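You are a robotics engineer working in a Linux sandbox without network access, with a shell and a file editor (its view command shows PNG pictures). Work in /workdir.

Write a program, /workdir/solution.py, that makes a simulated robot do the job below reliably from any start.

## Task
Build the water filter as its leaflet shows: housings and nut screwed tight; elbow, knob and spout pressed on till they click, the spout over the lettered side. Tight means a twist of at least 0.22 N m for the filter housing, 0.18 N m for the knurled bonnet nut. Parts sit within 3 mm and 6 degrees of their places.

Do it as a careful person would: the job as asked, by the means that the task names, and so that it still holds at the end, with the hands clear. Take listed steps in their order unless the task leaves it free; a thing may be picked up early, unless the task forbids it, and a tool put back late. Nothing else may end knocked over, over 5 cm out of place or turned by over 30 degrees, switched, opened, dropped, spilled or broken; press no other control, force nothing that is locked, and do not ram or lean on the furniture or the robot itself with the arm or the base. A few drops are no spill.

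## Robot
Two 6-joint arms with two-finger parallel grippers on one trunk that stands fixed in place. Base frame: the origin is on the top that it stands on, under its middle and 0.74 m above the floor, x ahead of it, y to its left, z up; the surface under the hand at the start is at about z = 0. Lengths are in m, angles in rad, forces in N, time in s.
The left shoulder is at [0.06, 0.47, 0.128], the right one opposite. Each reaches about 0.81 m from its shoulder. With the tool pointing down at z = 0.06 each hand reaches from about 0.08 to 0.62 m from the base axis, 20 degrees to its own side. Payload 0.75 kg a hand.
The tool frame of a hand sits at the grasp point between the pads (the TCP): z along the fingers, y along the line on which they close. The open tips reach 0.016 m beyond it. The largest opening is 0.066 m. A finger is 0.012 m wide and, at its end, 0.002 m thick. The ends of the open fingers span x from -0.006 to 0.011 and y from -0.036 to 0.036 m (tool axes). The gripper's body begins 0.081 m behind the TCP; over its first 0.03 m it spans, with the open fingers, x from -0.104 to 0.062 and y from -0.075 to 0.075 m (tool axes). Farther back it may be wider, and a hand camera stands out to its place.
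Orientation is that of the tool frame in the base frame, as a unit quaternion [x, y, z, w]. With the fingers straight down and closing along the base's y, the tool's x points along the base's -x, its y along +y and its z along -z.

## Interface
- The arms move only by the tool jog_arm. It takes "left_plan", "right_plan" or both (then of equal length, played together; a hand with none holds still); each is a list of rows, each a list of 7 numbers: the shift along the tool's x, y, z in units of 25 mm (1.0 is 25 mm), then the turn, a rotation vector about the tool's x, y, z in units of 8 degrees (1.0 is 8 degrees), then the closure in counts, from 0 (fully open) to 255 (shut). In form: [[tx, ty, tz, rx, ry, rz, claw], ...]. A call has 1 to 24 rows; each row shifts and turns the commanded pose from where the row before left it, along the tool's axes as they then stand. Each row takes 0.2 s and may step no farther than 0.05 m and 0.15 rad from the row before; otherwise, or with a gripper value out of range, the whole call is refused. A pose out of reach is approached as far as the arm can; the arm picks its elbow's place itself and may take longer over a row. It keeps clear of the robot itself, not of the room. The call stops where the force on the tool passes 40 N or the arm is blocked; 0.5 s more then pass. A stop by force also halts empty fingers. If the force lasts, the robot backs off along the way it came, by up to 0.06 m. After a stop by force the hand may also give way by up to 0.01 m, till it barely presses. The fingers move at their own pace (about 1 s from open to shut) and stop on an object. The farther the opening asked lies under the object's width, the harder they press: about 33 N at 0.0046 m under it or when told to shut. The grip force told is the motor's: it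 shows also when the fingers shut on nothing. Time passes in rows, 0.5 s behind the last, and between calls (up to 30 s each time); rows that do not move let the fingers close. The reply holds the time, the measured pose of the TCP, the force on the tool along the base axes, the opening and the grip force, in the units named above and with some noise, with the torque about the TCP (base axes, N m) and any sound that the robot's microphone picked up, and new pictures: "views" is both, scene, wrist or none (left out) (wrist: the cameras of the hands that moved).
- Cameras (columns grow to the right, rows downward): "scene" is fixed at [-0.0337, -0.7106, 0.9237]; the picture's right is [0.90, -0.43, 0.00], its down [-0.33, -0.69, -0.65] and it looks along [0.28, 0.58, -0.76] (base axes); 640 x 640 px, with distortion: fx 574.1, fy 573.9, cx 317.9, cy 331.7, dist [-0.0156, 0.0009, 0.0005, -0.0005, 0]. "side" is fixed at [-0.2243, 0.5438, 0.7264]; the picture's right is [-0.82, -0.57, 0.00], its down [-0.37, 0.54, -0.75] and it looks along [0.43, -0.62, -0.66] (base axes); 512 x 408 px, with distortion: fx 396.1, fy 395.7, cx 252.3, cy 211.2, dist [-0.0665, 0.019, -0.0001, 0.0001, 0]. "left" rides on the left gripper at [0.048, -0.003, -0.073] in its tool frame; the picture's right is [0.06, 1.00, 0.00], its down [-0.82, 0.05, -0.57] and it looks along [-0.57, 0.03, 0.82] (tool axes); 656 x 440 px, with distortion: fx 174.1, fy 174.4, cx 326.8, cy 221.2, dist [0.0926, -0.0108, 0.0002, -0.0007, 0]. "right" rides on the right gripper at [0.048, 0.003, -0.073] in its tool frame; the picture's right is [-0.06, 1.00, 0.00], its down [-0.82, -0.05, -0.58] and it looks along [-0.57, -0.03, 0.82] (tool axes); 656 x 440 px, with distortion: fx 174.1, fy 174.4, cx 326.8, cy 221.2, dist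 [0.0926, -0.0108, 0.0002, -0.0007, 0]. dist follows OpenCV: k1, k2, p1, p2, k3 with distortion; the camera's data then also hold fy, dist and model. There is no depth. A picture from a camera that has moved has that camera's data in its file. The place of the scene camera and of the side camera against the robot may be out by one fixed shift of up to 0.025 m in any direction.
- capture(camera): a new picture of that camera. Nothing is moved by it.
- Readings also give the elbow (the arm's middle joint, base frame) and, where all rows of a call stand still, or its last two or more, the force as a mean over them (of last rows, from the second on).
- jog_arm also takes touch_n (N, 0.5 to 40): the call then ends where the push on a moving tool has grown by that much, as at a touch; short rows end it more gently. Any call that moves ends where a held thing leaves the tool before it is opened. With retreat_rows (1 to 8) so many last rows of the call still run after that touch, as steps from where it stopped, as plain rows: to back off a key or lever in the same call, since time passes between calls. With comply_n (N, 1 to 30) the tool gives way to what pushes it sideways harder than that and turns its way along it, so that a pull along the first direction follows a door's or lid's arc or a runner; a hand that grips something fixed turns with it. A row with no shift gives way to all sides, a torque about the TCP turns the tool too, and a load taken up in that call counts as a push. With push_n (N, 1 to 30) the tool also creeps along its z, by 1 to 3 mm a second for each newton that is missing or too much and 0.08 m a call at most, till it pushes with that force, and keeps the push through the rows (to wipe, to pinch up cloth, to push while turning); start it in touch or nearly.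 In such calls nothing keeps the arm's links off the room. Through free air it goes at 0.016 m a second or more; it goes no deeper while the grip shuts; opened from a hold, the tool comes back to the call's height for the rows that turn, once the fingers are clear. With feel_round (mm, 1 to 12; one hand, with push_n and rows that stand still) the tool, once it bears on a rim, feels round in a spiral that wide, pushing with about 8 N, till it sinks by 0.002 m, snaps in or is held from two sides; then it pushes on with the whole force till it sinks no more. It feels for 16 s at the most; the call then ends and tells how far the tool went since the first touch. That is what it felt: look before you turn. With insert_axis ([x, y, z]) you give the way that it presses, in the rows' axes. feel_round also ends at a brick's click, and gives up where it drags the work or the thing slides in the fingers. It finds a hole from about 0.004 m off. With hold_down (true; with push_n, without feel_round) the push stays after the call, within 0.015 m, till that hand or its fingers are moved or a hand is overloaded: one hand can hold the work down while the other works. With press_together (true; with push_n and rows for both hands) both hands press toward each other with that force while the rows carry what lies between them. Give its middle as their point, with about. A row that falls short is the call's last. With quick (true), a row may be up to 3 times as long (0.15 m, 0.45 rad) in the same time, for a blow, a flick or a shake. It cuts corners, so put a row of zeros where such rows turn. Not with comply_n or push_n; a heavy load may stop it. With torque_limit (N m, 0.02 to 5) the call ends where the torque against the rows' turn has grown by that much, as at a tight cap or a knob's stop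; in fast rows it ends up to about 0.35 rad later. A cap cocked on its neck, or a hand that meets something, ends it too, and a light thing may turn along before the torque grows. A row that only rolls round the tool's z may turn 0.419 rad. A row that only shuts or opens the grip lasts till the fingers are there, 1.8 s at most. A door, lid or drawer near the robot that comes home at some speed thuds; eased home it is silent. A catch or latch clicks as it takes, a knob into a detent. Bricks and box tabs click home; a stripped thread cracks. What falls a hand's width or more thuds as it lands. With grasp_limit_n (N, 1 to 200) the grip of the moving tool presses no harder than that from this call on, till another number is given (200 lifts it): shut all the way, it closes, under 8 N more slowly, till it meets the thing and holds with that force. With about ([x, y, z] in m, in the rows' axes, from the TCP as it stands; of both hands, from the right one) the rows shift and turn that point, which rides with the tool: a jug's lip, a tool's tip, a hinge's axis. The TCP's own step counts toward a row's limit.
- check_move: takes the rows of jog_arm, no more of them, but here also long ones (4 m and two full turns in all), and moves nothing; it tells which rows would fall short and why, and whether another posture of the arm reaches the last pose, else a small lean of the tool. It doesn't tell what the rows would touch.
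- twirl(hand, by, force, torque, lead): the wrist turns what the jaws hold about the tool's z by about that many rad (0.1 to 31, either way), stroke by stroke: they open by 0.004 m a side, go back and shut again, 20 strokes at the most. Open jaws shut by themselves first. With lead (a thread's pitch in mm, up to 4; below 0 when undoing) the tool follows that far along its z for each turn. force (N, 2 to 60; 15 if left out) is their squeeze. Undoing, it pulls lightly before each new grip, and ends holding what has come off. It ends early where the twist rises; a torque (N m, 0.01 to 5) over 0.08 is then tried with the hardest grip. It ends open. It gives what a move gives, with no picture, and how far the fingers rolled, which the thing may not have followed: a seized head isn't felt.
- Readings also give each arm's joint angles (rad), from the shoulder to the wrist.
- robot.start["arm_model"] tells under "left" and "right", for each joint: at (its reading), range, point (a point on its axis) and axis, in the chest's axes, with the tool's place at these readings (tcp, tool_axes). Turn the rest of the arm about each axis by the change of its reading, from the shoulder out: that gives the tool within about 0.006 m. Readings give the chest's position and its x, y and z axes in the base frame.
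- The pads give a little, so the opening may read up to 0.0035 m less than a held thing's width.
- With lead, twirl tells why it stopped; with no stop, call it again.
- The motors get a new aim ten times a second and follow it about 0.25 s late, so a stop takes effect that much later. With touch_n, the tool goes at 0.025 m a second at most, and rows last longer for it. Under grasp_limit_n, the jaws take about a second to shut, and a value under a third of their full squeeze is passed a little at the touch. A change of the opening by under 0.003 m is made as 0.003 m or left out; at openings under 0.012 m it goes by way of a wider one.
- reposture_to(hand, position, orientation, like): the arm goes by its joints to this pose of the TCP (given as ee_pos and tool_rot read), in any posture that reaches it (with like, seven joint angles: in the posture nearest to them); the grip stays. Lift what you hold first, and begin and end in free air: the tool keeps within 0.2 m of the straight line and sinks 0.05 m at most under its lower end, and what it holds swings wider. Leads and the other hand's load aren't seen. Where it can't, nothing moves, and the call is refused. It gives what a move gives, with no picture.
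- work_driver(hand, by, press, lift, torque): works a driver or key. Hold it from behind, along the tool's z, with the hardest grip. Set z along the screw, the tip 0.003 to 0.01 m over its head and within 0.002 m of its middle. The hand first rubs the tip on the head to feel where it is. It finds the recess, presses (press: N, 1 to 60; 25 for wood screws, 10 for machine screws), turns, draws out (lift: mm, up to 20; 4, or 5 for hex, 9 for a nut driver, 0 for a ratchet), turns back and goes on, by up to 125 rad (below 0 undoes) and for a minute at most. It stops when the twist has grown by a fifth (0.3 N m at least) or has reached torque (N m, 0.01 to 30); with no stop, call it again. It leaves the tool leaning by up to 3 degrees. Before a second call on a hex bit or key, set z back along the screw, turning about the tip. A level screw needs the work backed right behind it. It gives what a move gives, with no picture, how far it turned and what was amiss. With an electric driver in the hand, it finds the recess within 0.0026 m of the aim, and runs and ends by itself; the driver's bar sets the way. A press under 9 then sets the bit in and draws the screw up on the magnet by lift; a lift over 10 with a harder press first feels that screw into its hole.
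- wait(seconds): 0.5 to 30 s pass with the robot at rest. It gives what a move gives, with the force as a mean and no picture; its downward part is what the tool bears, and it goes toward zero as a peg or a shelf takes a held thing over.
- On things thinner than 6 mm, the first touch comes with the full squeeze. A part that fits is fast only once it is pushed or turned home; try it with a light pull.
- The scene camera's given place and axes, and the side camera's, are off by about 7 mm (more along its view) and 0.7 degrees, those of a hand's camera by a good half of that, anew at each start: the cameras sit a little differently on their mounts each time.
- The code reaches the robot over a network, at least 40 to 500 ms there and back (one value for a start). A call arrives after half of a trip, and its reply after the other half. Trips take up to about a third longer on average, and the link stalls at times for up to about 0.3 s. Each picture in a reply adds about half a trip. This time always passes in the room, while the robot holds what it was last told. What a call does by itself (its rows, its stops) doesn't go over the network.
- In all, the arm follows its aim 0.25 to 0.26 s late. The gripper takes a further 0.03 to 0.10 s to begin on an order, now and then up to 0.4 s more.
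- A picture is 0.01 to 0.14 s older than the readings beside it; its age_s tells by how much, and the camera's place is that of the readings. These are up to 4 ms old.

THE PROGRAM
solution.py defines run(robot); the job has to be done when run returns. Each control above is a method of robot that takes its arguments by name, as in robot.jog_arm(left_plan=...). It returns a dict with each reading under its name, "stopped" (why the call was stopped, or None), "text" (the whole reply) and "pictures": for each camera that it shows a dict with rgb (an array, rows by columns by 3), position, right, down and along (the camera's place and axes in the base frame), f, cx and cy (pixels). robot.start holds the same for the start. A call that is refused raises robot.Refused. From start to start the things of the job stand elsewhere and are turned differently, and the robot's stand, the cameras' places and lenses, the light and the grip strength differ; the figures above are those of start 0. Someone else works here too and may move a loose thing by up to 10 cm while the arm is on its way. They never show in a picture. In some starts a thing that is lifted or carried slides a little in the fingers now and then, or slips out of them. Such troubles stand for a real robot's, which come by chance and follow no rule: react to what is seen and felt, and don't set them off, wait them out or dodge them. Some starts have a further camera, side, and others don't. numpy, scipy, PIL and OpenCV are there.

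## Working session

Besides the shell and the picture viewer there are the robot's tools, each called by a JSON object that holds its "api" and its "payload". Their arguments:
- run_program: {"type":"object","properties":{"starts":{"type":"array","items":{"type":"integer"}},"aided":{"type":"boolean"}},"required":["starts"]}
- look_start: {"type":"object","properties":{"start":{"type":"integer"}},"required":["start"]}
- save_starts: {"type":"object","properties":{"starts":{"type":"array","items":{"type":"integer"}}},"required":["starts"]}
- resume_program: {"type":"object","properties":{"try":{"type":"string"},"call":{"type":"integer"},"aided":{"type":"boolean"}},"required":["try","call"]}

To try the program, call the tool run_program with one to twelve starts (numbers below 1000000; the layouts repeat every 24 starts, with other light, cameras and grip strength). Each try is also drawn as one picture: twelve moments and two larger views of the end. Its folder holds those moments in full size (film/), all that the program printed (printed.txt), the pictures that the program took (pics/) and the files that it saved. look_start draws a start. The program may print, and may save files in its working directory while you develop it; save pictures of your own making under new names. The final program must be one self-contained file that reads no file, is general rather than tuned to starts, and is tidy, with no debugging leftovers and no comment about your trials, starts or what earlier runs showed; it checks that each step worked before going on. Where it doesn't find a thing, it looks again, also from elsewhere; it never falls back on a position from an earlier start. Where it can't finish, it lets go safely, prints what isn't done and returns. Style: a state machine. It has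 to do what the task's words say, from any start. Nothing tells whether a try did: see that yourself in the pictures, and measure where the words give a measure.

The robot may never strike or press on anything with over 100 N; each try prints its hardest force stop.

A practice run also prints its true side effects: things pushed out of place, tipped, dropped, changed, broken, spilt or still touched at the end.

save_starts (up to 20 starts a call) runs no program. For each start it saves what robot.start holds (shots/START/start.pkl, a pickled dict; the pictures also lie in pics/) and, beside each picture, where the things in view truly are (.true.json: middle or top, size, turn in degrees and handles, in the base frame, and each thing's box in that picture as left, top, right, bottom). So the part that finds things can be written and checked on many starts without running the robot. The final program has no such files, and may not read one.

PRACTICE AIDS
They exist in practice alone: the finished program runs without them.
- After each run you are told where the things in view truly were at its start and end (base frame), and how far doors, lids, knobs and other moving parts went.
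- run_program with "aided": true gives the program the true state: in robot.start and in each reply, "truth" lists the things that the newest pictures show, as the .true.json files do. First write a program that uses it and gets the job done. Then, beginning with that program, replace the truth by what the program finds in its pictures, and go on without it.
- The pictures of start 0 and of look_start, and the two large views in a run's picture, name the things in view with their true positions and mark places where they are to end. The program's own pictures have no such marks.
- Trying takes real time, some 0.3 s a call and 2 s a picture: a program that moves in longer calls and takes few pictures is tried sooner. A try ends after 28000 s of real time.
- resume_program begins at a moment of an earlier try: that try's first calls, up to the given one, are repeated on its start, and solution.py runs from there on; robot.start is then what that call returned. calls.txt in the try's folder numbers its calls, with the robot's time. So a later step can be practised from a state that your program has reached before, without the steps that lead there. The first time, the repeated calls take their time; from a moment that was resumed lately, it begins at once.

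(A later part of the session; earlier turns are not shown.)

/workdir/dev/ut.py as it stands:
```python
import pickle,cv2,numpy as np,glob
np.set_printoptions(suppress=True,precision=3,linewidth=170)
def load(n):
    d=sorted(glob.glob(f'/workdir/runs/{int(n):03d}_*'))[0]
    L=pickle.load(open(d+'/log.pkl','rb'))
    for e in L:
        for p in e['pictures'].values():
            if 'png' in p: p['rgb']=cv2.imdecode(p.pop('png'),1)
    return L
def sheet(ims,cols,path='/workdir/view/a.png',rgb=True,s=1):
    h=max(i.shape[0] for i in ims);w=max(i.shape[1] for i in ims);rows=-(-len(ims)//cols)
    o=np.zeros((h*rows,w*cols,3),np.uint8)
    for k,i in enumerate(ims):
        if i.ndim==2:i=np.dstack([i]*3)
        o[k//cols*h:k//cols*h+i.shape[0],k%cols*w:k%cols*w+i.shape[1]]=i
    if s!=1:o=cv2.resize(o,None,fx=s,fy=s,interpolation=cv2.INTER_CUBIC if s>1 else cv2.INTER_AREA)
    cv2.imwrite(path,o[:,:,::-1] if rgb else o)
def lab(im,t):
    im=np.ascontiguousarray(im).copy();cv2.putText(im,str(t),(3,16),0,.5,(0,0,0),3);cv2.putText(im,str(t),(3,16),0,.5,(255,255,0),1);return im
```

```bash
cd /workdir/dev; cat > kin.py <<'E'
import numpy as np
from scipy.spatial.transform import Rotation as Rot
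import cv2
X,Y,Z=np.eye(3)
def rv(v): return cv2.Rodrigues(np.asarray(v,float))[0]
def lg(R): return Rot.from_matrix(R).as_rotvec()
R0=np.diag([-1.,1,-1])
def ori(yaw,pitch=0,roll=0):
    return rv([0,0,np.radians(yaw)])@R0@rv([0,np.radians(pitch),0])@rv([np.radians(roll),0,0])
UA=np.array([.05955,0,.3]);FA=.3;HA=.19973
SIDE={'left':1,'right':-1}
def fk(q,side,full=False):
    R=rv(Z*q[0]);p0=np.array([.06,.47*side,.128]);ax=[Z,R[:,1],R[:,1]]
    R=R@rv(Y*q[1]);p1=p0+R@UA
    R=R@rv(Y*q[2]);p2=p1+R[:,2]*FA;ax.append(R[:,2])
    R=R@rv(Z*q[3]);ax.append(R[:,1]);R=R@rv(Y*q[4]);ax.append(R[:,2]);R=R@rv(Z*q[5]);p=p2+R[:,2]*HA
    if full:
        ax=np.array(ax);pts=np.array([p0,p0,p1,p2,p2,p2])
        return p,R,np.hstack([np.cross(ax,p-pts),ax]).T,pts
    return p,R
def wrap(a): return (a+np.pi)%(2*np.pi)-np.pi
def ik(p,R,side):
    w=p-R[:,2]*HA-[.06,.47*side,.128]
    q0=np.arctan2(w[1],w[0]);r=np.hypot(w[0],w[1]);d=np.linalg.norm(w);U=np.linalg.norm(UA);off=np.arctan2(UA[0],UA[2])
    c=(d*d-U*U-FA*FA)/(2*U*FA)
    if abs(c)>1: return None
    e=np.arccos(c);q1=np.arctan2(r,w[2])-np.arctan2(FA*np.sin(e),U+FA*c)-off;q2=e+off
    M=(rv(Z*q0)@rv(Y*(q1+q2))).T@R
    return np.array([q0,q1,q2,np.arctan2(M[1,2],M[0,2]),np.arccos(np.clip(M[2,2],-1,1)),np.arctan2(M[2,1],-M[2,0])])
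def jq(e,n):
    s=SIDE[n];return np.array(e[n+'_joint angles'])[[0,1,3,4,5,6]]*[-s,1,1,-s,1,-s]
def pq(e,n):
    return ik(np.array(e[n+'_ee_pos']),Rot.from_quat(e[n+'_tool_rot']).as_matrix(),SIDE[n])
E
python3 -c "
from ut import *; from kin import *
np.set_printoptions(precision=1)
L=load(4)
q0=jq(L[5],'right')
for e in L[5:84:1][:50]:
    qc=ik(e['cp'],e['cR'],-1);q=jq(e,'right');q2=pq(e,'right')
    J=fk(q,-1,True)[2]
    print((qc-q0)*1e3,(qc-q)*1e3,(q2-q)*1e3,J.T@np.r_[e['right_wrist_force'],e['right_wrist_torque']]*10)
" | tr -s ' '
```

```text
[ 1.4 -10.6 3.5 5. -0.3 -0.6] [ 1.4 -10.6 3.5 5. -0.3 -0.6] [ 0.1 0.7 -1.1 -0.2 -0.4 1.3] [ -3.2 -1.6 -35.2 -2.8 -20.5 -0.6]
[ 1.4 -10.6 3.5 5. -0.3 -0.6] [ 1.4 -9.6 1.5 5. 0.7 -0.6] [-0.1 0.7 -0.6 -0.2 -1. 1.1] [ -1. -0.5 -38.6 -0.7 -22.5 -0.1]
[ 1.4 -10.6 3.5 5. -0.3 -0.6] [ 1.4 -9.6 1.5 5. 0.7 -0.6] [-0.1 0.7 -0.6 -0.2 -1. 1.1] [ -0.7 1.9 -34.7 -0.8 -21.8 -0.3]
[-1.2 -9.3 2. 5. -0.1 -3.2] [-1.2 -8.3 -0. 5. 0.9 -3.2] [-0.1 0.7 -0.6 -0.2 -1. 1.1] [ 3.8 4.4 -25.1 1.8 -18.1 -0.4]
[-3.8 -8.1 0.4 5. 0.2 -5.8] [-3.8 -7.1 -1.6 5. 1.2 -5.8] [-0.1 0.7 -0.6 -0.2 -1. 1.1] [ 2.7 6.2 -10.3 1.5 -9.5 0.2]
[-6.5 -6.8 -1.1 5. 0.5 -8.5] [-4.5 -5.8 -3.1 5. 1.5 -4.5] [-0.3 -0.1 -0. -0.2 -0.8 2.9] [ 1.5 6.1 -9.9 1.1 -8.9 -0. ]
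[ -9.1 -5.5 -2.7 5. 0.7 -11.1] [-6.1 -4.5 -4.7 5. 1.7 -4.1] [-0.9 -1. 1.1 -0.2 -1. 2.3] [ 2.1 12.5 13. 2.1 0.4 0.6]
[-11.7 -4.1 -4.2 5. 1. -13.7] [-4.7 -3.1 -6.2 5. 2. -4.7] [ 0.9 -1. 0.8 -0.2 -0.7 2.2] [ 2.3 12.1 9.1 2.3 -2.1 0.3]
[-14.2 -2.8 -5.8 5. 1.3 -16.2] [-5.2 -1.8 -5.8 5. 2.3 -5.2] [ 1.1 0.3 -0.1 -0.2 0.9 2.3] [ 3.3 8.7 20.4 2.2 6.6 0.1]
[-11.7 -4.1 -4.2 5. 1. -13.7] [-2.7 -3.1 -4.2 5. 2. -2.7] [ 0. -0.9 1.3 0.6 -1.1 1. ] [-0.2 6.6 9.3 0.4 2.6 0.1]
[ -9.1 -5.5 -2.7 5. 0.7 -11.1] [-0.1 -4.5 -2.7 5. 1.7 -0.1] [ 0. -0.9 1.3 0.6 -1.1 1. ] [ 2.4 10.7 15.9 1.2 1.8 -0.3]
[-6.5 -6.8 -1.1 5. 0.5 -8.5] [ 2.5 -5.8 -1.1 5. 1.5 0.5] [ 0. -0.9 1.3 0.6 -1.1 1. ] [ 1.1 4.1 -6.6 0.9 -6.2 -0.3]
[-3.8 -8.1 0.4 5. 0.2 -5.8] [ 3.2 -7.1 0.4 5. 1.2 -0.8] [ 0.7 0.7 0.4 -0.2 -0. -0. ] [-2.8 6.5 -2.1 -1.3 -4.7 -0.1]
[-1.2 -9.3 2. 5. -0.1 -3.2] [ 1.8 -8.3 2. 5. 0.9 0.8] [-0.9 0.3 0.9 -0.2 -0.1 1.3] [-1.2 6.2 -5.1 -0.7 -6.7 -0.3]
[ 1.4 -10.6 3.5 5. -0.3 -0.6] [ 3.4 -9.6 3.5 5. 0.7 1.4] [ 1.2 1.1 -0.4 -0.2 0.4 2.4] [ -5.6 2.1 -22.1 -2.6 -15.5 0.2]
[ 4. -11.9 5. 5. -0.6 2. ] [ 2. -10.9 5. 5. 0.4 0. ] [-0.8 0.8 0.2 -0.2 0.1 0.5] [ -2.8 1.1 -23.5 -1. -15.6 -0. ]
[ 6.6 -13.2 6.6 5. -0.8 4.6] [ 2.6 -12.2 4.6 5. 0.2 1.6] [-0.6 -0.7 1.1 -0.2 -1.3 1.6] [ -3.7 0.1 -34.2 -1.8 -22.1 -0.1]
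[ 9.3 -14.4 8.1 5. -1. 7.3] [ 4.3 -13.4 4.1 5. -0. 0.3] [ 1.1 -0.9 -0.6 -1. 0.5 0.4] [ -2.2 -1.4 -36.4 -0.7 -21.9 -0. ]
[ 11.9 -15.7 9.5 5. -1.3 9.9] [ 0.9 -12.7 5.5 5. -0.3 -0.1] [-1.2 -1.5 1.9 -0.1 -1.1 1. ] [ -1.4 -0.5 -35.5 -0.4 -21.7 0.1]
[ 14.6 -16.9 11. 5. -1.5 12.6] [ 2.6 -11.9 5. 5. -0.5 -1.4] [ 2. 0.3 0.7 -0.9 0. 1.4] [ -3.2 0.4 -36.2 -1.3 -22.3 0.3]
[ 17.2 -18.1 12.5 5. -1.8 15.2] [ 5.2 -13.1 6.5 5. -0.8 1.2] [ 2. 0.3 0.7 -0.9 0. 1.4] [ 0.5 -3.8 -37.5 0.8 -20.6 -0. ]
[ 14.6 -16.9 11. 5. -1.5 12.6] [ 2.6 -11.9 5. 5. -0.5 -1.4] [ 2. 0.3 0.7 -0.9 0. 1.4] [ -2.3 2.8 -31.7 -0.6 -20.2 -0. ]
[ 11.9 -15.7 9.5 5. -1.3 9.9] [ -0.1 -10.7 3.5 5. -0.3 -4.1] [ 2. 0.3 0.7 -0.9 0. 1.4] [ 0.7 0.7 -30.9 1.1 -18.3 0.3]
[ 9.3 -14.4 8.1 5. -1. 7.3] [-2.7 -9.4 2.1 5. -0. -4.7] [ 2. 0.3 0.7 -0.9 -0. 1.4] [ -1. 1.1 -30.3 0.1 -18.6 0.3]
[ 6.6 -13.2 6.6 5. -0.8 4.6] [-4.4 -8.2 0.6 5. 0.2 -4.4] [ 0.6 0.4 0.6 -0.9 0. 1.9] [ 2.5 3.4 -26.7 2.1 -19.9 0.3]
[ 4. -11.9 5. 5. -0.6 2. ] [-5. -6.9 -1. 5. 0.4 -5. ] [ 0.5 0.8 0.5 -0.9 -0.3 1.9] [ 1.8 10.3 -4.7 2.2 -9.4 0.8]
[ 1.4 -10.6 3.5 5. -0.3 -0.6] [-5.6 -5.6 -2.5 5. 0.7 -5.6] [ 0.1 0.9 0.1 -1. 0.1 1.5] [ -0.2 10.7 -5.5 0.4 -10.5 -0.1]
[ 2.5 -7.7 0. 5. 0.3 0.5] [-4.5 -2.7 -6. 5. 1.3 -4.5] [ 0.1 0.9 0.1 -1. 0.1 1.5] [ 1.1 12.7 9.3 1.4 -1.5 0.2]
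[ 3.7 -4.8 -3.5 5. 0.9 1.7] [-3.3 0.2 -9.5 5. 1.9 -3.3] [-0.4 0.2 0.1 -0.1 -1.2 0.8] [ 2.1 14.2 24.5 1.1 7.4 -0.3]
[ 4.8 -1.9 -7. 5. 1.5 2.8] [-2.2 3.1 -9. 5. 2.5 -2.2] [ 1.5 0.4 0.8 -1.2 -0.7 2.9] [ 2.4 10.2 28.7 1.6 14. -0.2]
[ 5.9 1.1 -10.5 5. 2.1 3.9] [ -1.1 6.1 -10.5 5. 3.1 -3.1] [ 0.1 0.6 0.6 -0.4 -0.4 1.4] [-2.7 5.1 27.2 -0.7 16. 0.1]
[ 7. 4. -14.1 5. 2.7 5. ] [ 0. 9. -13.1 5. 3.7 -2. ] [ 0.5 0.8 -1.5 -1.5 -0.3 2. ] [-1.5 8.6 34.3 -0.4 18.6 0.1]
[ 8.2 6.9 -17.6 5. 3.3 6.2] [-0.8 7.9 -9.6 5. 4.3 -2.8] [ 0.2 0.1 -0.4 -0.7 0.6 1.5] [-5.1 7.5 38. -2.2 19.8 0. ]
[ 7. 4. -14.1 5. 2.7 5. ] [-2. 5. -6.1 5. 2.7 -4. ] [ 0.5 -0.1 -0.3 -0.7 -0.4 1.8] [ 0.4 6. 25.2 1. 11. 0.4]
[ 5.9 1.1 -10.5 5. 2.1 3.9] [-3.1 2.1 -2.5 5. 2.1 -5.1] [ 0.5 -0.1 -0.3 -0.7 -0.4 1.8] [-3.7 1.3 7.9 -1.6 2.1 -0.1]
[ 4.8 -1.9 -7. 5. 1.5 2.8] [-4.2 -0.9 1. 5. 1.5 -4.2] [ 0.5 -0.1 -0.3 -0.7 -0.4 1.8] [ 2.2 -0.2 -9.3 1.5 -7.8 0.1]
[ 3.7 -4.8 -3.5 5. 0.9 1.7] [-5.3 -3.8 4.5 5. 0.9 -5.3] [ 0.5 -0.1 -0.3 -0.7 -0.4 1.8] [ 2.5 -1.3 -6.1 2.4 -5.3 0.7]
[ 2.5 -7.7 0. 5. 0.3 0.5] [-4.5 -6.7 8. 5. 1.3 -4.5] [ 0.9 -0. -0.3 -0.7 0.6 0.2] [ 4.2 -3.8 -23.6 3. -15.1 0.2]
[ 1.4 -10.6 3.5 5. -0.3 -0.6] [-5.6 -9.6 8.5 5. 0.7 -5.6] [ 0.9 -0.5 -0.4 -2.3 1.8 2.5] [ 0.7 -3.5 -28.4 1.2 -18.1 0.2]
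[ 0.2 -13.5 7. 5. -0.9 -1.8] [ -4.8 -12.5 7. 5. 0.1 -4.8] [-0.3 -1.8 2.1 0.7 -0.9 0.7] [ 4.9 1.9 -34.3 3.6 -23.7 0.4]
[ -0.9 -16.5 10.5 5. -1.4 -2.9] [ -4.9 -11.5 4.5 5. -0.4 -4.9] [-0.7 -1. 1.5 -0.2 -1.5 0.5] [ 3.5 -1.1 -38.4 2.5 -23.5 0.5]
[ -2.1 -19.4 14. 5. -2. -4.1] [ -4.1 -13.4 7. 5. -1. -2.1] [-0. -1.1 1.6 -1. 0.5 3.4] [ 1.6 -0.5 -36.8 1.3 -22.4 -0. ]
[ -3.3 -22.3 17.4 5. -2.5 -5.3] [ -5.3 -14.3 10.4 5. -1.5 -3.3] [-0.8 -0.8 0.6 -0.2 1.4 2.4] [ 1.9 2.7 -35.6 1.4 -25.4 0.3]
[ -4.4 -25.2 20.8 5. -3.1 -6.4] [ -4.4 -13.2 7.8 5. -2.1 -2.4] [-0.4 -0.8 -0. -0.2 -0.1 2.8] [ 0.6 1.9 -34.7 0.7 -23.3 0.2]
[ -5.6 -28.1 24.3 5. -3.6 -7.6] [ -3.6 -11.1 8.3 5. -2.6 -2.6] [ 0.1 -0.3 2.1 -0.2 -0.6 2.4] [ 0.2 -2.2 -34. 0.5 -19.8 0.4]
[ -4.4 -25.2 20.8 5. -3.1 -6.4] [-2.4 -8.2 4.8 5. -2.1 -1.4] [ 0.1 -0.3 2.1 -0.2 -0.6 2.4] [-0.5 6.3 -7.7 -0. -7.4 -0.2]
[ -3.3 -22.3 17.4 5. -2.5 -5.3] [-1.3 -5.3 1.4 5. -1.5 -0.3] [ 0.1 -0.3 2.3 -0.2 -1. 2.4] [-2.7 3.9 -9.6 -1.2 -7.6 -0. ]
[ -2.1 -19.4 14. 5. -2. -4.1] [-0.1 -2.4 -2. 5. -1. -0.1] [ 0.1 -0.3 2.3 -0.2 -0.9 3.4] [-3.5 9. 8.4 -1.7 1. -0.3]
[ -0.9 -16.5 10.5 5. -1.4 -2.9] [ 1.1 0.5 -5.5 5. -0.4 1.1] [ 0.1 -0.3 2.1 -0.2 -0.6 3.4] [ 0.8 13.4 25.7 0.3 9.7 -0.3]
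[ 0.2 -13.5 7. 5. -0.9 -1.8] [ 2.2 3.5 -9. 5. 0.1 2.2] [ 0.2 0.4 0.1 -0.2 0.6 3.4] [-1.6 10.5 30.7 -0. 17.2 0.3]
```

```bash
cd /workdir; cat > dev/x1.py <<'E'
import pickle,time
LOG=[]
def log(tag,r,**kw):
    d={k:v for k,v in r.items() if k not in('pictures',)}
    d['pictures']={c:dict(p) for c,p in r.get('pictures',{}).items()}
    for p in d['pictures'].values(): p['png']=cv2.imencode('.png',p.pop('rgb'))[1]
    d['tag']=tag; d.update(kw); LOG.append(d)
def save(): pickle.dump(LOG,open('log.pkl','wb'))
LO=np.array([-3,-1.78,.25,-3,-1.8,-3]);HI=np.array([3,1.2,3.05,3,2.17,3])
class Arm:
    def __init__(s,robot,n):
        s.robot=robot;s.n=n;s.side=SIDE[n];s.read(robot.start);s.qc=s.q.copy();s.claw=0
    def read(s,r):
        s.r=r;s.p=np.array(r[s.n+'_ee_pos']);s.R=Rot.from_quat(r[s.n+'_tool_rot']).as_matrix();s.q=ik(s.p,s.R,s.side)
    def path(s,q1,step=.035):
        p0,Ra=fk(s.qc,s.side);p1,Rb=fk(q1,s.side)
        n=int(max(1,np.ceil(np.linalg.norm(p1-p0)/step)))
        while True:
            Q=[]
            for i in range(1,n+1):
                u=i/n;z=Ra[:,2]*(1-u)+Rb[:,2]*u;z/=np.linalg.norm(z);x=np.cross([.3,1,.1],z);x/=np.linalg.norm(x)
                q=ik(p0+(p1-p0)*u,np.c_[x,np.cross(z,x),z],s.side);q[5]=s.qc[5]*(1-u)+q1[5]*u;Q.append(q)
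            Rs=[Ra]+[fk(q,s.side)[1] for q in Q]
            if max(np.linalg.norm(lg(a.T@b)) for a,b in zip(Rs,Rs[1:]))<.145:return Q
            n+=1
    def play(s,Q,views=None,hold=0,tag='',**kw):
        rows=[];p,R=fk(s.qc,s.side)
        for q in Q:
            p1,R1=fk(q,s.side);rows.append([*(R.T@(p1-p)/.025),*(lg(R.T@R1)/np.radians(8)),s.claw]);p,R=p1,R1
        rows+=[[0]*6+[s.claw]]*hold
        rows=[[float(v) for v in r] for r in rows]
        if Q:s.qc=Q[-1].copy()
        while rows:
            a=dict(kw);a[s.n+'_plan']=rows[:24];rows=rows[24:]
            if views and not rows:a['views']=views
            t=time.time();r=s.robot.jog_arm(**a);s.read(r);log(tag,r,arm=s.n,qc=s.qc.copy())
            if r['stopped']:print('STOP',r['stopped']);s.qc=s.q.copy();break
            if 'out of reach' in r['text']: print(r['text']);raise RuntimeError('reach')
        print(len(LOG)-1,s.n,tag,'t',r['t'],'cmd',np.round(p*1e3,1),'err',np.round((s.p-p)*1e3,1),np.round((s.qc-s.q)*1e3,1),'F',r[s.n+'_wrist_force'],r[s.n+'_wrist_torque'],'gap',r[s.n+'_finger_gap'],r[s.n+'_finger_force'])
        return r
    def go(s,p,R,step=.035,**kw):
        q=ik(np.array(p,float),R,s.side)
        if q is None or (q<LO).any() or (q>HI).any(): print('unreachable',p,q);return
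        return s.play(s.path(q,step),**kw)
E
cat dev/kin.py dev/x1.py - > solution.py <<'E'
def run(robot):
    log('start',robot.start)
    L=Arm(robot,'left');R=Arm(robot,'right')
    try:
        L.go([.3,.42,.24],ori(0))
        for (x,y,z,yaw,pit,rol) in [(.2,-.15,.16,0,0,0),(.17,-.15,.12,45,0,0),(.17,-.18,.09,90,0,0),(.17,-.1,.1,150,0,0),(.2,-.05,.13,180,0,0),(.17,-.1,.12,-60,0,0),(.17,-.05,.1,0,0,0),(.17,.0,.13,90,0,0),(.17,.05,.12,0,0,0),(.2,.04,.12,150,0,0),
            (.15,-.25,.2,60,0,0),(.15,-.2,.2,60,25,0),(.2,-.2,.2,60,-20,0),(.2,-.2,.16,90,0,20),(.2,-.2,.16,90,0,-20),(.3,-.3,.2,120,0,0),(.27,-.35,.19,90,0,0),(.27,-.42,.22,100,-10,0),(.3,-.2,.2,140,15,0),(.3,-.1,.2,170,0,0),(.36,-.2,.1,150,0,0),(.27,-.2,.05,110,0,0),(.33,-.3,.06,110,0,0),(.23,-.31,.08,60,0,0),(.08,-.22,.1,70,0,0),(.08,-.21,.05,70,0,0),(.1,-.22,.12,70,0,0),(.17,-.1,.12,80,-30,0),(.17,.05,.12,80,-30,0),(.17,-.1,.25,80,-10,0),
            (.3,-.4,.22,0,0,0),(.35,-.35,.25,0,-30,0),(.35,-.48,.25,0,-30,0),(.37,-.33,.15,0,-40,0),(.37,-.46,.15,0,-40,0),(.33,-.42,.24,0,0,0)]:
            R.go([x,y,z],ori(yaw,pit,rol),views='wrist',hold=2,tag='pic')
        for (x,y,z,yaw,pit,rol) in [(.2,.25,.22,-60,0,0),(.2,.1,.22,-90,0,0),(.15,.03,.12,0,0,0),(.17,.07,.1,-30,0,0),(.15,.03,.12,-90,0,0),(.19,.0,.12,-160,0,0),(.17,-.05,.1,-60,0,0),(.17,-.07,.12,-180,0,0),(.15,.0,.12,50,0,0),(.15,.2,.22,-60,0,0),(.15,.15,.2,-60,25,0),(.15,.15,.22,-60,-20,0),(.2,.15,.22,-90,0,20),(.2,.15,.22,-90,0,-20),(.35,.3,.22,-120,0,0),(.4,.15,.22,-140,0,0),(.34,.11,.17,-140,0,0),(.3,.05,.2,-170,0,0),(.2,.15,.13,-100,0,0),(.17,0,.26,-80,0,0),(.17,-.1,.12,-80,-30,0),(.17,.05,.16,-80,-20,0),(.08,.25,.2,-90,0,0),(.05,.23,.06,-60,0,0),(.05,.23,.05,-122,0,0),(.05,.23,.05,-32,0,0),(.02,.16,.08,-50,0,0),(.1,.1,.15,-60,0,0)]:
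            L.go([x,y,z],ori(yaw,pit,rol),views='wrist',hold=2,tag='pic')
        R.go([.3,-.15,.12],ori(0,20))
        for c in (64,128,192,255):
            L.claw=c;L.play([],views='wrist',tag='claw',hold=2)
            R.claw=c;R.play([],views='wrist',tag='claw',hold=2)
    finally: save()
E
```

```text
(no output)
```

{"api": "run_program", "payload": {"starts": [0,24,48,72], "aided": true}}

```text
start 0: the program ran to its end; ended at 178 s after 76 calls; force stops 0; side effects: none; picture: runs/005_start0/film.png
truly, at the start (base frame, m): filter base middle [0.171, -0.049, 0.028], turned -89.0 degrees; green check valve middle [0.259, 0.093, 0.006], turned -91.0 degrees; red gasket middle [0.05, 0.231, 0.014], turned -122.0 degrees; pleated sediment cartridge middle [0.209, 0.158, 0.043], turned -92.0 degrees; cartridge stopper middle [0.23, -0.378, 0.024], turned -88.0 degrees; red gasket middle [0.001, 0.153, 0.014], turned -122.0 degrees; carbon cartridge middle [0.28, 0.258, 0.043], turned -109.0 degrees; cartridge stopper middle [0.232, -0.428, 0.024], turned -88.0 degrees; brass valve core middle [0.079, -0.281, 0.023], turned -123.0 degrees; spout collar middle [0.067, -0.216, 0.008], turned -100.0 degrees; inlet elbow middle [0.228, -0.31, 0.029], turned -88.0 degrees; filter housing middle [0.351, 0.112, 0.065], turned -89.0 degrees; filter housing middle [0.419, 0.234, 0.065], turned -118.0 degrees; knurled bonnet nut middle [0.275, -0.189, 0.007], turned -106.0 degrees; blue tap knob middle [0.333, -0.296, 0.012], turned -80.0 degrees; gooseneck spout middle [0.212, -0.483, 0.072], turned -88.0 degrees
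truly, at the end (base frame, m): filter base middle [0.171, -0.049, 0.028], turned -89.0 degrees; green check valve middle [0.259, 0.093, 0.006], turned -91.0 degrees; red gasket middle [0.05, 0.231, 0.014], turned -122.0 degrees; pleated sediment cartridge middle [0.209, 0.158, 0.043], turned -92.0 degrees; cartridge stopper middle [0.23, -0.378, 0.024], turned -88.0 degrees; red gasket middle [0.001, 0.153, 0.014], turned -122.0 degrees; carbon cartridge middle [0.28, 0.258, 0.043], turned -109.0 degrees; cartridge stopper middle [0.232, -0.428, 0.024], turned -88.0 degrees; brass valve core middle [0.079, -0.281, 0.023], turned -123.0 degrees; spout collar middle [0.067, -0.216, 0.008], turned -100.0 degrees; inlet elbow middle [0.228, -0.31, 0.029], turned -88.0 degrees; filter housing middle [0.351, 0.112, 0.065], turned -89.0 degrees; filter housing middle [0.419, 0.234, 0.065], turned -118.0 degrees; knurled bonnet nut middle [0.275, -0.189, 0.007], turned -106.0 degrees; blue tap knob middle [0.333, -0.296, 0.012], turned -80.0 degrees; gooseneck spout middle [0.212, -0.483, 0.072], turned -88.0 degrees
0.04, -0.02] gap 0.066 0.0
61 left pic t 151.2 cmd [170.  50. 160.] err [-0.4 -1.8 -4.4] [  5.9 -12.6   2.5 -10.2   3.4  10.8] F [3.7, -13.2, -0.1] [-0.35, -0.13, -0.01] gap 0.066 0.0
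62 left pic t 153.6 cmd [ 80. 250. 200.] err [ 0.6 -1.1 -2.5] [ 6.1  0.8 -9.  -9.3 16.1  9.8] F [0.2, -4.2, -1.0] [-0.32, -0.03, 0.01] gap 0.066 0.1
63 left pic t 155.7 cmd [ 50. 230.  60.] err [ 0.3 -2.9  2.5] [  6.2   4.    6.2 -11.9   1.5  11.3] F [0.0, -1.4, 6.0] [0.39, -0.14, -0.08] gap 0.066 0.1
64 left pic t 158.3 cmd [ 50. 230.  50.] err [ 0.9 -1.8  1.8] [  4.    4.    3.4 -12.3   0.6  14.2] F [0.0, -0.1, 5.3] [0.38, -0.12, -0.07] gap 0.066 0.1
65 left pic t 161.6 cmd [ 50. 230.  50.] err [ 1.5 -1.7  1.3] [  2.    3.5   1.8 -13.    3.2   7.2] F [0.3, -2.5, 4.3] [0.17, -0.1, -0.11] gap 0.066 0.0
66 left pic t 163.2 cmd [ 20. 160.  80.] err [ 1.6  1.9 -1.2] [  4.3   6.7 -12.7 -15.5  10.1  20.1] F [1.2, 9.4, -2.3] [-0.35, 0.16, 0.07] gap 0.066 0.0
67 left pic t 165.1 cmd [100. 100. 150.] err [-0.7  2.9  0.4] [  5.8  10.6 -12.2  -9.1   3.   12.5] F [-0.8, 10.9, -4.3] [-0.37, 0.05, 0.04] gap 0.066 0.2
68 right  t 167.6 cmd [ 300. -150.  120.] err [ 0.2 -1.7  1.7] [ 2.5  9.3 -7.2  1.7  3.7  4.4] F [-9.0, -9.0, -3.0] [0.07, -0.33, -0.03] gap 0.066 0.1
69 left claw t 168.8 cmd [100. 100. 150.] err [-0.5  2.9  0.4] [  5.3  10.6 -12.1  -9.1   3.    9.2] F [-0.7, 8.7, -1.8] [-0.01, -0.04, -0.01] gap 0.049 0.1
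70 right claw t 170.1 cmd [ 300. -150.  120.] err [ 0.2 -1.2  2.6] [ 1.8  5.4  1.   1.4 -5.7  0.1] F [-8.7, -9.2, -2.4] [0.16, -0.28, -0.08] gap 0.049 0.1
71 left claw t 171.3 cmd [100. 100. 150.] err [-0.2  2.9  0.4] [  4.5  10.5 -12.   -9.1   3.    6.7] F [-0.8, 9.0, -1.8] [0.01, -0.09, 0.01] gap 0.0331 0.0
72 right claw t 172.5 cmd [ 300. -150.  120.] err [-0.  -1.1  2.3] [ 1.4  5.5 -0.2  1.1 -4.3 -2. ] F [-7.9, -7.6, -1.2] [-0.11, -0.09, 0.04] gap 0.0331 0.0
73 left claw t 173.8 cmd [100. 100. 150.] err [-0.2  3.   0.4] [  4.4  10.8 -12.4  -9.1   3.    6.7] F [-0.8, 9.7, -3.2] [-0.01, -0.07, -0.03] gap 0.0161 0.0
74 right claw t 175.0 cmd [ 300. -150.  120.] err [ 0.4 -1.1  2.1] [ 1.5  5.4 -0.2  2.4 -2.7 -1.9] F [-0.8, -1.9, 1.3] [-0.17, 0.32, 0.06] gap 0.0161 0.2
75 left claw t 176.2 cmd [100. 100. 150.] err [-0.2  2.9  0.4] [  4.5  10.5 -12.   -9.1   3.    6.7] F [-1.0, 9.9, -2.6] [-0.03, -0.08, -0.01] gap 0.0 25.7
76 right claw t 177.5 cmd [ 300. -150.  120.] err [ 0.3 -1.   2.2] [ 1.1  5.5 -0.   2.4 -2.9 -2.3] F [-5.4, -5.1, -1.5] [-0.04, -0.16, -0.01] gap 0.0 25.8

start 24: the program ran to its end; ended at 198 s after 76 calls; force stops 0; side effects: none; picture: runs/005_start24/film.png
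truly, at the start (base frame, m): filter base middle [0.171, -0.049, 0.028], turned -89.0 degrees; green check valve middle [0.259, 0.093, 0.006], turned -91.0 degrees; red gasket middle [0.05, 0.231, 0.014], turned -122.0 degrees; pleated sediment cartridge middle [0.209, 0.158, 0.043], turned -92.0 degrees; cartridge stopper middle [0.23, -0.378, 0.024], turned -88.0 degrees; red gasket middle [0.001, 0.153, 0.014], turned -122.0 degrees; carbon cartridge middle [0.28, 0.258, 0.043], turned -109.0 degrees; cartridge stopper middle [0.232, -0.428, 0.024], turned -88.0 degrees; brass valve core middle [0.079, -0.281, 0.023], turned -123.0 degrees; spout collar middle [0.067, -0.216, 0.008], turned -100.0 degrees; inlet elbow middle [0.228, -0.31, 0.029], turned -88.0 degrees; filter housing middle [0.351, 0.112, 0.065], turned -89.0 degrees; filter housing middle [0.419, 0.234, 0.065], turned -118.0 degrees; knurled bonnet nut middle [0.275, -0.189, 0.007], turned -106.0 degrees; blue tap knob middle [0.333, -0.296, 0.012], turned -80.0 degrees; gooseneck spout middle [0.212, -0.483, 0.072], turned -88.0 degrees
truly, at the end (base frame, m): filter base middle [0.171, -0.049, 0.028], turned -89.0 degrees; green check valve middle [0.259, 0.093, 0.006], turned -91.0 degrees; red gasket middle [0.05, 0.231, 0.014], turned -122.0 degrees; pleated sediment cartridge middle [0.209, 0.158, 0.043], turned -92.0 degrees; cartridge stopper middle [0.23, -0.378, 0.024], turned -88.0 degrees; red gasket middle [0.001, 0.153, 0.014], turned -122.0 degrees; carbon cartridge middle [0.28, 0.258, 0.043], turned -109.0 degrees; cartridge stopper middle [0.232, -0.428, 0.024], turned -88.0 degrees; brass valve core middle [0.079, -0.281, 0.023], turned -123.0 degrees; spout collar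 middle [0.067, -0.216, 0.008], turned -100.0 degrees; inlet elbow middle [0.228, -0.31, 0.029], turned -88.0 degrees; filter housing middle [0.351, 0.112, 0.065], turned -89.0 degrees; filter housing middle [0.419, 0.234, 0.065], turned -118.0 degrees; knurled bonnet nut middle [0.275, -0.189, 0.007], turned -106.0 degrees; blue tap knob middle [0.333, -0.296, 0.012], turned -80.0 degrees; gooseneck spout middle [0.212, -0.483, 0.072], turned -88.0 degrees
4] [0.35, 0.2, -0.01] gap 0.066 0.1
61 left pic t 167.2 cmd [170.  50. 160.] err [ 0.2 -1.6 -4.9] [ 4.1 -9.  -5.5 -9.1 15.1  7.1] F [2.9, -14.7, 0.1] [-0.35, -0.23, -0.01] gap 0.066 0.1
62 left pic t 169.9 cmd [ 80. 250. 200.] err [ 1.3 -2.6 -1.4] [  4.7  -3.2  -2.4 -10.6  15.    8.5] F [1.3, -8.7, 2.5] [-0.35, 0.11, 0.02] gap 0.066 0.1
63 left pic t 172.2 cmd [ 50. 230.  60.] err [ 2.6 -2.6  1.3] [ -4.1   3.7   1.6 -10.7   8.3  -0.6] F [0.1, -1.0, 5.4] [0.36, -0.07, -0.03] gap 0.066 0.1
64 left pic t 175.2 cmd [ 50. 230.  50.] err [ 1.4 -2.2  0.4] [  2.2   2.2  -0.6 -12.9  11.   12.8] F [0.2, -2.6, 3.3] [0.19, -0.13, -0.03] gap 0.066 0.0
65 left pic t 178.7 cmd [ 50. 230.  50.] err [ 1.7 -2.1  0.4] [  3.9   1.9  -0.3 -17.4  10.    3.6] F [0.0, -0.9, 1.8] [-0.21, -0.06, -0.05] gap 0.066 0.1
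66 left pic t 180.6 cmd [ 20. 160.  80.] err [ 4.   2.3 -2.3] [ -4.5   6.5 -16.8 -13.3  13.9   4. ] F [1.7, 9.3, -2.6] [-0.4, -0.03, -0.04] gap 0.066 0.2
67 left pic t 182.7 cmd [100. 100. 150.] err [-0.3  2.2 -1.6] [  6.1   9.1 -17.2 -11.3  13.4  13.4] F [-1.7, 11.1, -3.8] [-0.38, -0.11, 0.0] gap 0.066 0.0
68 right  t 185.4 cmd [ 300. -150.  120.] err [-0.2 -1.9  2.8] [-3.3 11.3 -4.5 12.9 -0.2 -6.2] F [-7.2, -8.6, -1.3] [0.14, -0.38, -0.05] gap 0.066 0.0
69 left claw t 186.8 cmd [100. 100. 150.] err [-0.1  2.4 -1.7] [  5.8   6.8 -14.6 -12.    8.7  13.3] F [-1.6, 9.9, -2.0] [-0.06, -0.06, 0.0] gap 0.049 0.0
70 right claw t 188.3 cmd [ 300. -150.  120.] err [-0.7 -0.2  2.2] [-1.9  7.4 -2.5  2.1  0.7 -0.8] F [-8.4, -7.7, -2.9] [0.14, -0.33, -0.07] gap 0.049 0.1
71 left claw t 189.8 cmd [100. 100. 150.] err [-0.1  2.4 -1.7] [  5.8   6.8 -14.6 -12.    8.7  13.3] F [-1.3, 9.8, -2.5] [-0.07, -0.07, 0.04] gap 0.033 0.0
72 right claw t 191.3 cmd [ 300. -150.  120.] err [-0.3 -0.1  2.9] [-3.3  6.   2.5  6.  -3.9 -3.7] F [-5.0, -5.8, 0.1] [-0.12, -0.04, 0.04] gap 0.033 0.1
73 left claw t 192.8 cmd [100. 100. 150.] err [-0.1  2.4 -1.7] [  5.8   6.8 -14.6 -12.    8.7  13.3] F [0.0, 9.9, -2.7] [-0.07, -0.02, 0.02] gap 0.016 0.2
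74 right claw t 194.3 cmd [ 300. -150.  120.] err [-0.4  0.   2.9] [-2.5  5.8  2.3  3.6 -4.  -0.5] F [-5.4, -5.5, -0.6] [-0.13, -0.03, 0.04] gap 0.016 0.1
75 left claw t 195.8 cmd [100. 100. 150.] err [-0.1  2.4 -1.7] [  5.8   6.8 -14.6 -12.    8.7  13.3] F [-0.6, 10.7, -2.4] [-0.03, -0.05, 0.01] gap 0.0 25.6
76 right claw t 197.3 cmd [ 300. -150.  120.] err [-0.   0.2  2.8] [-2.7  5.3  3.2  4.9 -2.9 -0.9] F [-0.7, -0.8, 2.0] [-0.15, 0.31, 0.06] gap 0.0 25.9

start 48: the program ran to its end; ended at 183 s after 76 calls; force stops 0; side effects: none; picture: runs/005_start48/film.png
truly, at the start (base frame, m): filter base middle [0.171, -0.049, 0.028], turned -89.0 degrees; green check valve middle [0.259, 0.093, 0.006], turned -91.0 degrees; red gasket middle [0.05, 0.231, 0.014], turned -122.0 degrees; pleated sediment cartridge middle [0.209, 0.158, 0.043], turned -92.0 degrees; cartridge stopper middle [0.23, -0.378, 0.024], turned -88.0 degrees; red gasket middle [0.001, 0.153, 0.014], turned -122.0 degrees; carbon cartridge middle [0.28, 0.258, 0.043], turned -109.0 degrees; cartridge stopper middle [0.232, -0.428, 0.024], turned -88.0 degrees; brass valve core middle [0.079, -0.281, 0.023], turned -123.0 degrees; spout collar middle [0.067, -0.216, 0.008], turned -100.0 degrees; inlet elbow middle [0.228, -0.31, 0.029], turned -88.0 degrees; filter housing middle [0.351, 0.112, 0.065], turned -89.0 degrees; filter housing middle [0.419, 0.234, 0.065], turned -118.0 degrees; knurled bonnet nut middle [0.275, -0.189, 0.007], turned -106.0 degrees; blue tap knob middle [0.333, -0.296, 0.012], turned -80.0 degrees; gooseneck spout middle [0.212, -0.483, 0.072], turned -88.0 degrees
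truly, at the end (base frame, m): filter base middle [0.171, -0.049, 0.028], turned -89.0 degrees; green check valve middle [0.259, 0.093, 0.006], turned -91.0 degrees; red gasket middle [0.05, 0.231, 0.014], turned -122.0 degrees; pleated sediment cartridge middle [0.209, 0.158, 0.043], turned -92.0 degrees; cartridge stopper middle [0.23, -0.378, 0.024], turned -88.0 degrees; red gasket middle [0.001, 0.153, 0.014], turned -122.0 degrees; carbon cartridge middle [0.28, 0.258, 0.043], turned -109.0 degrees; cartridge stopper middle [0.232, -0.428, 0.024], turned -88.0 degrees; brass valve core middle [0.079, -0.281, 0.023], turned -123.0 degrees; spout collar middle [0.067, -0.216, 0.008], turned -100.0 degrees; inlet elbow middle [0.228, -0.31, 0.029], turned -88.0 degrees; filter housing middle [0.351, 0.112, 0.065], turned -89.0 degrees; filter housing middle [0.419, 0.234, 0.065], turned -118.0 degrees; knurled bonnet nut middle [0.275, -0.189, 0.007], turned -106.0 degrees; blue tap knob middle [0.333, -0.296, 0.012], turned -80.0 degrees; gooseneck spout middle [0.212, -0.483, 0.072], turned -88.0 degrees
35, 0.19, 0.01] gap 0.0661 0.1
61 left pic t 154.8 cmd [170.  50. 160.] err [ 0.7 -1.5 -7.1] [  3.3 -11.6  -9.5 -10.1  20.6   3.7] F [3.6, -12.5, -0.2] [-0.38, 0.0, 0.0] gap 0.0661 0.1
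62 left pic t 157.3 cmd [ 80. 250. 200.] err [ 1.8 -0.3 -0.9] [  4.1   4.8  -6.7 -13.4  11.5   8.1] F [1.2, -7.5, 1.1] [-0.34, -0.05, 0.02] gap 0.0661 0.1
63 left pic t 159.6 cmd [ 50. 230.  60.] err [3.  0.9 0.5] [  0.9  13.  -10.8 -19.7  10.5  14.1] F [1.1, -2.2, 4.7] [0.4, 0.09, 0.08] gap 0.0661 0.1
64 left pic t 162.3 cmd [ 50. 230.  50.] err [ 1.4 -1.7  0.1] [  4.7  -1.2   1.5 -16.7   5.6  13.2] F [-0.7, -1.2, 3.6] [0.26, -0.06, -0.04] gap 0.0661 0.1
65 left pic t 165.6 cmd [ 50. 230.  50.] err [ 2.2 -1.  -0.7] [  3.2  -1.1  -2.  -19.3   8.6  14.3] F [-0.2, 0.0, -0.3] [0.04, 0.12, 0.06] gap 0.0661 0.1
66 left pic t 167.3 cmd [ 20. 160.  80.] err [ 1.2  1.5 -2.8] [  6.1   0.2 -11.1 -16.9  11.2  20.1] F [1.6, 10.3, -1.9] [-0.33, 0.12, 0.05] gap 0.0661 0.1
67 left pic t 169.4 cmd [100. 100. 150.] err [-1.3  2.  -2.4] [ 10.9   6.9 -17.1 -15.4  13.5  12.1] F [-1.6, 6.1, -1.6] [0.05, -0.14, 0.0] gap 0.0661 0.1
68 right  t 171.9 cmd [ 300. -150.  120.] err [ 0.4 -4.4  3. ] [ 6.9 12.5 -8.4  3.2 -5.1  9.4] F [-6.9, -8.2, -0.7] [-0.31, 0.16, 0.13] gap 0.0661 0.0
69 left claw t 173.3 cmd [100. 100. 150.] err [-1.3  2.  -2.4] [  9.2   5.4 -15.2 -12.   10.8   7.7] F [-1.3, 9.1, -2.7] [-0.06, -0.1, -0.04] gap 0.049 0.1
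70 right claw t 174.6 cmd [ 300. -150.  120.] err [ 1.7 -3.   2.5] [ 6.8  5.8  0.1  3.2 -6.8  8.8] F [-9.1, -8.8, -1.8] [0.03, -0.16, 0.02] gap 0.049 0.0
71 left claw t 175.9 cmd [100. 100. 150.] err [-1.3  2.  -2.4] [  8.6   6.4 -16.5 -10.8  12.7   9.5] F [-1.3, 9.5, -2.7] [-0.03, -0.13, -0.03] gap 0.0331 0.1
72 right claw t 177.2 cmd [ 300. -150.  120.] err [ 1.7 -3.   2.5] [ 6.8  5.8  0.1  3.2 -6.8  8.8] F [-6.5, -7.0, -0.9] [-0.15, 0.0, 0.08] gap 0.0331 0.2
73 left claw t 178.5 cmd [100. 100. 150.] err [-1.3  2.  -2.4] [  8.6   6.4 -16.5 -10.8  12.7   6.8] F [-1.5, 8.8, -2.9] [-0.06, -0.09, -0.02] gap 0.016 0.0
74 right claw t 179.8 cmd [ 300. -150.  120.] err [ 1.9 -2.8  2.7] [ 6.2  6.   0.9  4.4 -6.2  8. ] F [-8.3, -8.9, -1.6] [-0.02, -0.2, 0.01] gap 0.016 0.0
75 left claw t 181.1 cmd [100. 100. 150.] err [-1.2  1.6 -2.4] [  8.8   2.4 -11.3 -11.5   7.1   7.2] F [-0.3, 11.3, -4.1] [-0.38, 0.06, 0.05] gap 0.0 25.9
76 right claw t 182.4 cmd [ 300. -150.  120.] err [ 1.9 -2.8  2.6] [ 6.2  5.9  0.7  4.4 -5.9  8.1] F [-7.2, -8.4, -0.7] [-0.2, -0.03, 0.03] gap 0.0 25.9

start 72: the program ran to its end; ended at 178 s after 76 calls; force stops 0; side effects: none; picture: runs/005_start72/film.png
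truly, at the start (base frame, m): filter base middle [0.171, -0.049, 0.028], turned -89.0 degrees; green check valve middle [0.259, 0.093, 0.006], turned -91.0 degrees; red gasket middle [0.05, 0.231, 0.014], turned -122.0 degrees; pleated sediment cartridge middle [0.209, 0.158, 0.043], turned -92.0 degrees; cartridge stopper middle [0.23, -0.378, 0.024], turned -88.0 degrees; red gasket middle [0.001, 0.153, 0.014], turned -122.0 degrees; carbon cartridge middle [0.28, 0.258, 0.043], turned -109.0 degrees; cartridge stopper middle [0.232, -0.428, 0.024], turned -88.0 degrees; brass valve core middle [0.079, -0.281, 0.023], turned -123.0 degrees; spout collar middle [0.067, -0.216, 0.008], turned -100.0 degrees; inlet elbow middle [0.228, -0.31, 0.029], turned -88.0 degrees; filter housing middle [0.351, 0.112, 0.065], turned -89.0 degrees; filter housing middle [0.419, 0.234, 0.065], turned -118.0 degrees; knurled bonnet nut middle [0.275, -0.189, 0.007], turned -106.0 degrees; blue tap knob middle [0.333, -0.296, 0.012], turned -80.0 degrees; gooseneck spout middle [0.212, -0.483, 0.072], turned -88.0 degrees
truly, at the end (base frame, m): filter base middle [0.171, -0.049, 0.028], turned -89.0 degrees; green check valve middle [0.259, 0.093, 0.006], turned -91.0 degrees; red gasket middle [0.05, 0.231, 0.014], turned -122.0 degrees; pleated sediment cartridge middle [0.209, 0.158, 0.043], turned -92.0 degrees; cartridge stopper middle [0.23, -0.378, 0.024], turned -88.0 degrees; red gasket middle [0.001, 0.153, 0.014], turned -122.0 degrees; carbon cartridge middle [0.28, 0.258, 0.043], turned -109.0 degrees; cartridge stopper middle [0.232, -0.428, 0.024], turned -88.0 degrees; brass valve core middle [0.079, -0.281, 0.023], turned -123.0 degrees; spout collar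 middle [0.067, -0.216, 0.008], turned -100.0 degrees; inlet elbow middle [0.228, -0.31, 0.029], turned -88.0 degrees; filter housing middle [0.351, 0.112, 0.065], turned -89.0 degrees; filter housing middle [0.419, 0.234, 0.065], turned -118.0 degrees; knurled bonnet nut middle [0.275, -0.189, 0.007], turned -106.0 degrees; blue tap knob middle [0.333, -0.296, 0.012], turned -80.0 degrees; gooseneck spout middle [0.212, -0.483, 0.072], turned -88.0 degrees
-3.6, 5.1] [0.41, -0.06, -0.03] gap 0.066 0.0
61 left pic t 151.6 cmd [170.  50. 160.] err [ 1.  -2.  -5.5] [  2.6 -12.8  -2.   -9.1  12.7   5.5] F [4.3, -11.7, -0.2] [-0.35, -0.01, 0.03] gap 0.066 0.1
62 left pic t 154.0 cmd [ 80. 250. 200.] err [ 1.  -1.6 -2.7] [ 4.5 -1.2 -8.2 -9.3 17.3  8.2] F [1.0, -8.2, 1.9] [-0.38, -0.14, -0.01] gap 0.066 0.1
63 left pic t 156.1 cmd [ 50. 230.  60.] err [ 1.1 -2.3  1.9] [  3.    4.7   3.  -11.9   4.    9.9] F [0.4, -1.6, 6.4] [0.38, 0.07, 0.0] gap 0.066 0.1
64 left pic t 158.7 cmd [ 50. 230.  50.] err [ 1.4 -2.9  1.2] [  4.3   2.3   2.6 -16.4   8.3  17.1] F [0.0, -2.0, 4.6] [0.38, -0.03, 0.04] gap 0.066 0.1
65 left pic t 162.0 cmd [ 50. 230.  50.] err [ 1.7 -2.4  0.5] [  0.2   1.8   0.2 -11.8  10.6   0.4] F [-0.7, -2.7, -0.2] [-0.31, -0.09, -0.08] gap 0.066 0.0
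66 left pic t 163.6 cmd [ 20. 160.  80.] err [ 2.3  2.6 -1.9] [  2.7   6.7 -15.4 -16.2  10.9  18.9] F [0.6, 9.4, -2.1] [-0.38, 0.06, 0.0] gap 0.066 0.0
67 left pic t 165.5 cmd [100. 100. 150.] err [-0.5  1.9 -1.9] [  8.8   6.7 -15.2 -15.4  11.7  12.7] F [-1.6, 11.3, -4.5] [-0.38, -0.18, -0.01] gap 0.066 0.0
68 right  t 168.1 cmd [ 300. -150.  120.] err [-0.5 -0.9  2.5] [-1.1  8.  -2.3  3.7 -1.6 -0.6] F [-8.4, -8.5, -2.1] [0.13, -0.33, -0.02] gap 0.066 0.1
69 left claw t 169.3 cmd [100. 100. 150.] err [-0.5  1.5 -1.9] [  9.3   2.7 -10.  -16.1   6.2  13.3] F [-0.8, 11.1, -3.9] [-0.38, -0.12, -0.01] gap 0.049 0.1
70 right claw t 170.5 cmd [ 300. -150.  120.] err [-0.  -0.3  2.7] [-1.   5.9  1.5  3.2 -2.9 -4.9] F [-4.9, -5.0, -0.4] [-0.03, 0.1, 0.02] gap 0.049 0.1
71 left claw t 171.7 cmd [100. 100. 150.] err [-0.5  1.4 -1.9] [  6.3   2.9 -10.3 -10.3   7.2   7.2] F [-1.6, 8.4, -1.6] [-0.13, -0.11, -0.01] gap 0.033 0.1
72 right claw t 173.1 cmd [ 300. -150.  120.] err [-0.  -0.3  2.7] [-1.   5.9  1.5  3.2 -2.9 -4.9] F [-3.5, -4.4, 1.5] [-0.14, 0.2, 0.04] gap 0.033 0.0
73 left claw t 174.3 cmd [100. 100. 150.] err [ 0.   1.5 -1.9] [  5.6   2.1  -9.2 -11.5   5.4   6.7] F [0.1, 6.7, -2.1] [-0.08, 0.09, 0.01] gap 0.016 0.1
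74 right claw t 175.6 cmd [ 300. -150.  120.] err [-0.  -0.3  2.7] [-1.   5.9  1.5  3.2 -2.9 -4.9] F [-3.7, -5.2, 1.2] [-0.13, 0.21, 0.06] gap 0.016 0.0
75 left claw t 176.8 cmd [100. 100. 150.] err [-0.7  1.4 -1.9] [ 5.1  1.5 -8.5 -7.   4.5  4.1] F [-1.4, 10.8, -3.6] [-0.16, -0.14, 0.0] gap 0.0 24.4
76 right claw t 178.0 cmd [ 300. -150.  120.] err [-0.  -0.3  2.7] [-1.   5.9  1.5  3.2 -2.9 -4.9] F [-3.2, -5.0, 0.1] [-0.17, 0.16, 0.07] gap 0.0 24.0
```

```bash
cd /workdir/dev; sed -i "s|def load(n):|def load(n,s='*'):|; s|{int(n):03d}_\*|{int(n):03d}_start{s}|" ut.py; python3 -c "
from ut import *
L=load(5,0)
P=lambda i:list(L[i]['pictures'].values())[0]['rgb']
print([i for i,e in enumerate(L) if not e['pictures']])
sheet([lab(P(i)[::-1,::-1],i) for i in (33,34,35,36,37,38)],2,s=1.3)
"
```

```text
[1, 7, 47, 68]
```

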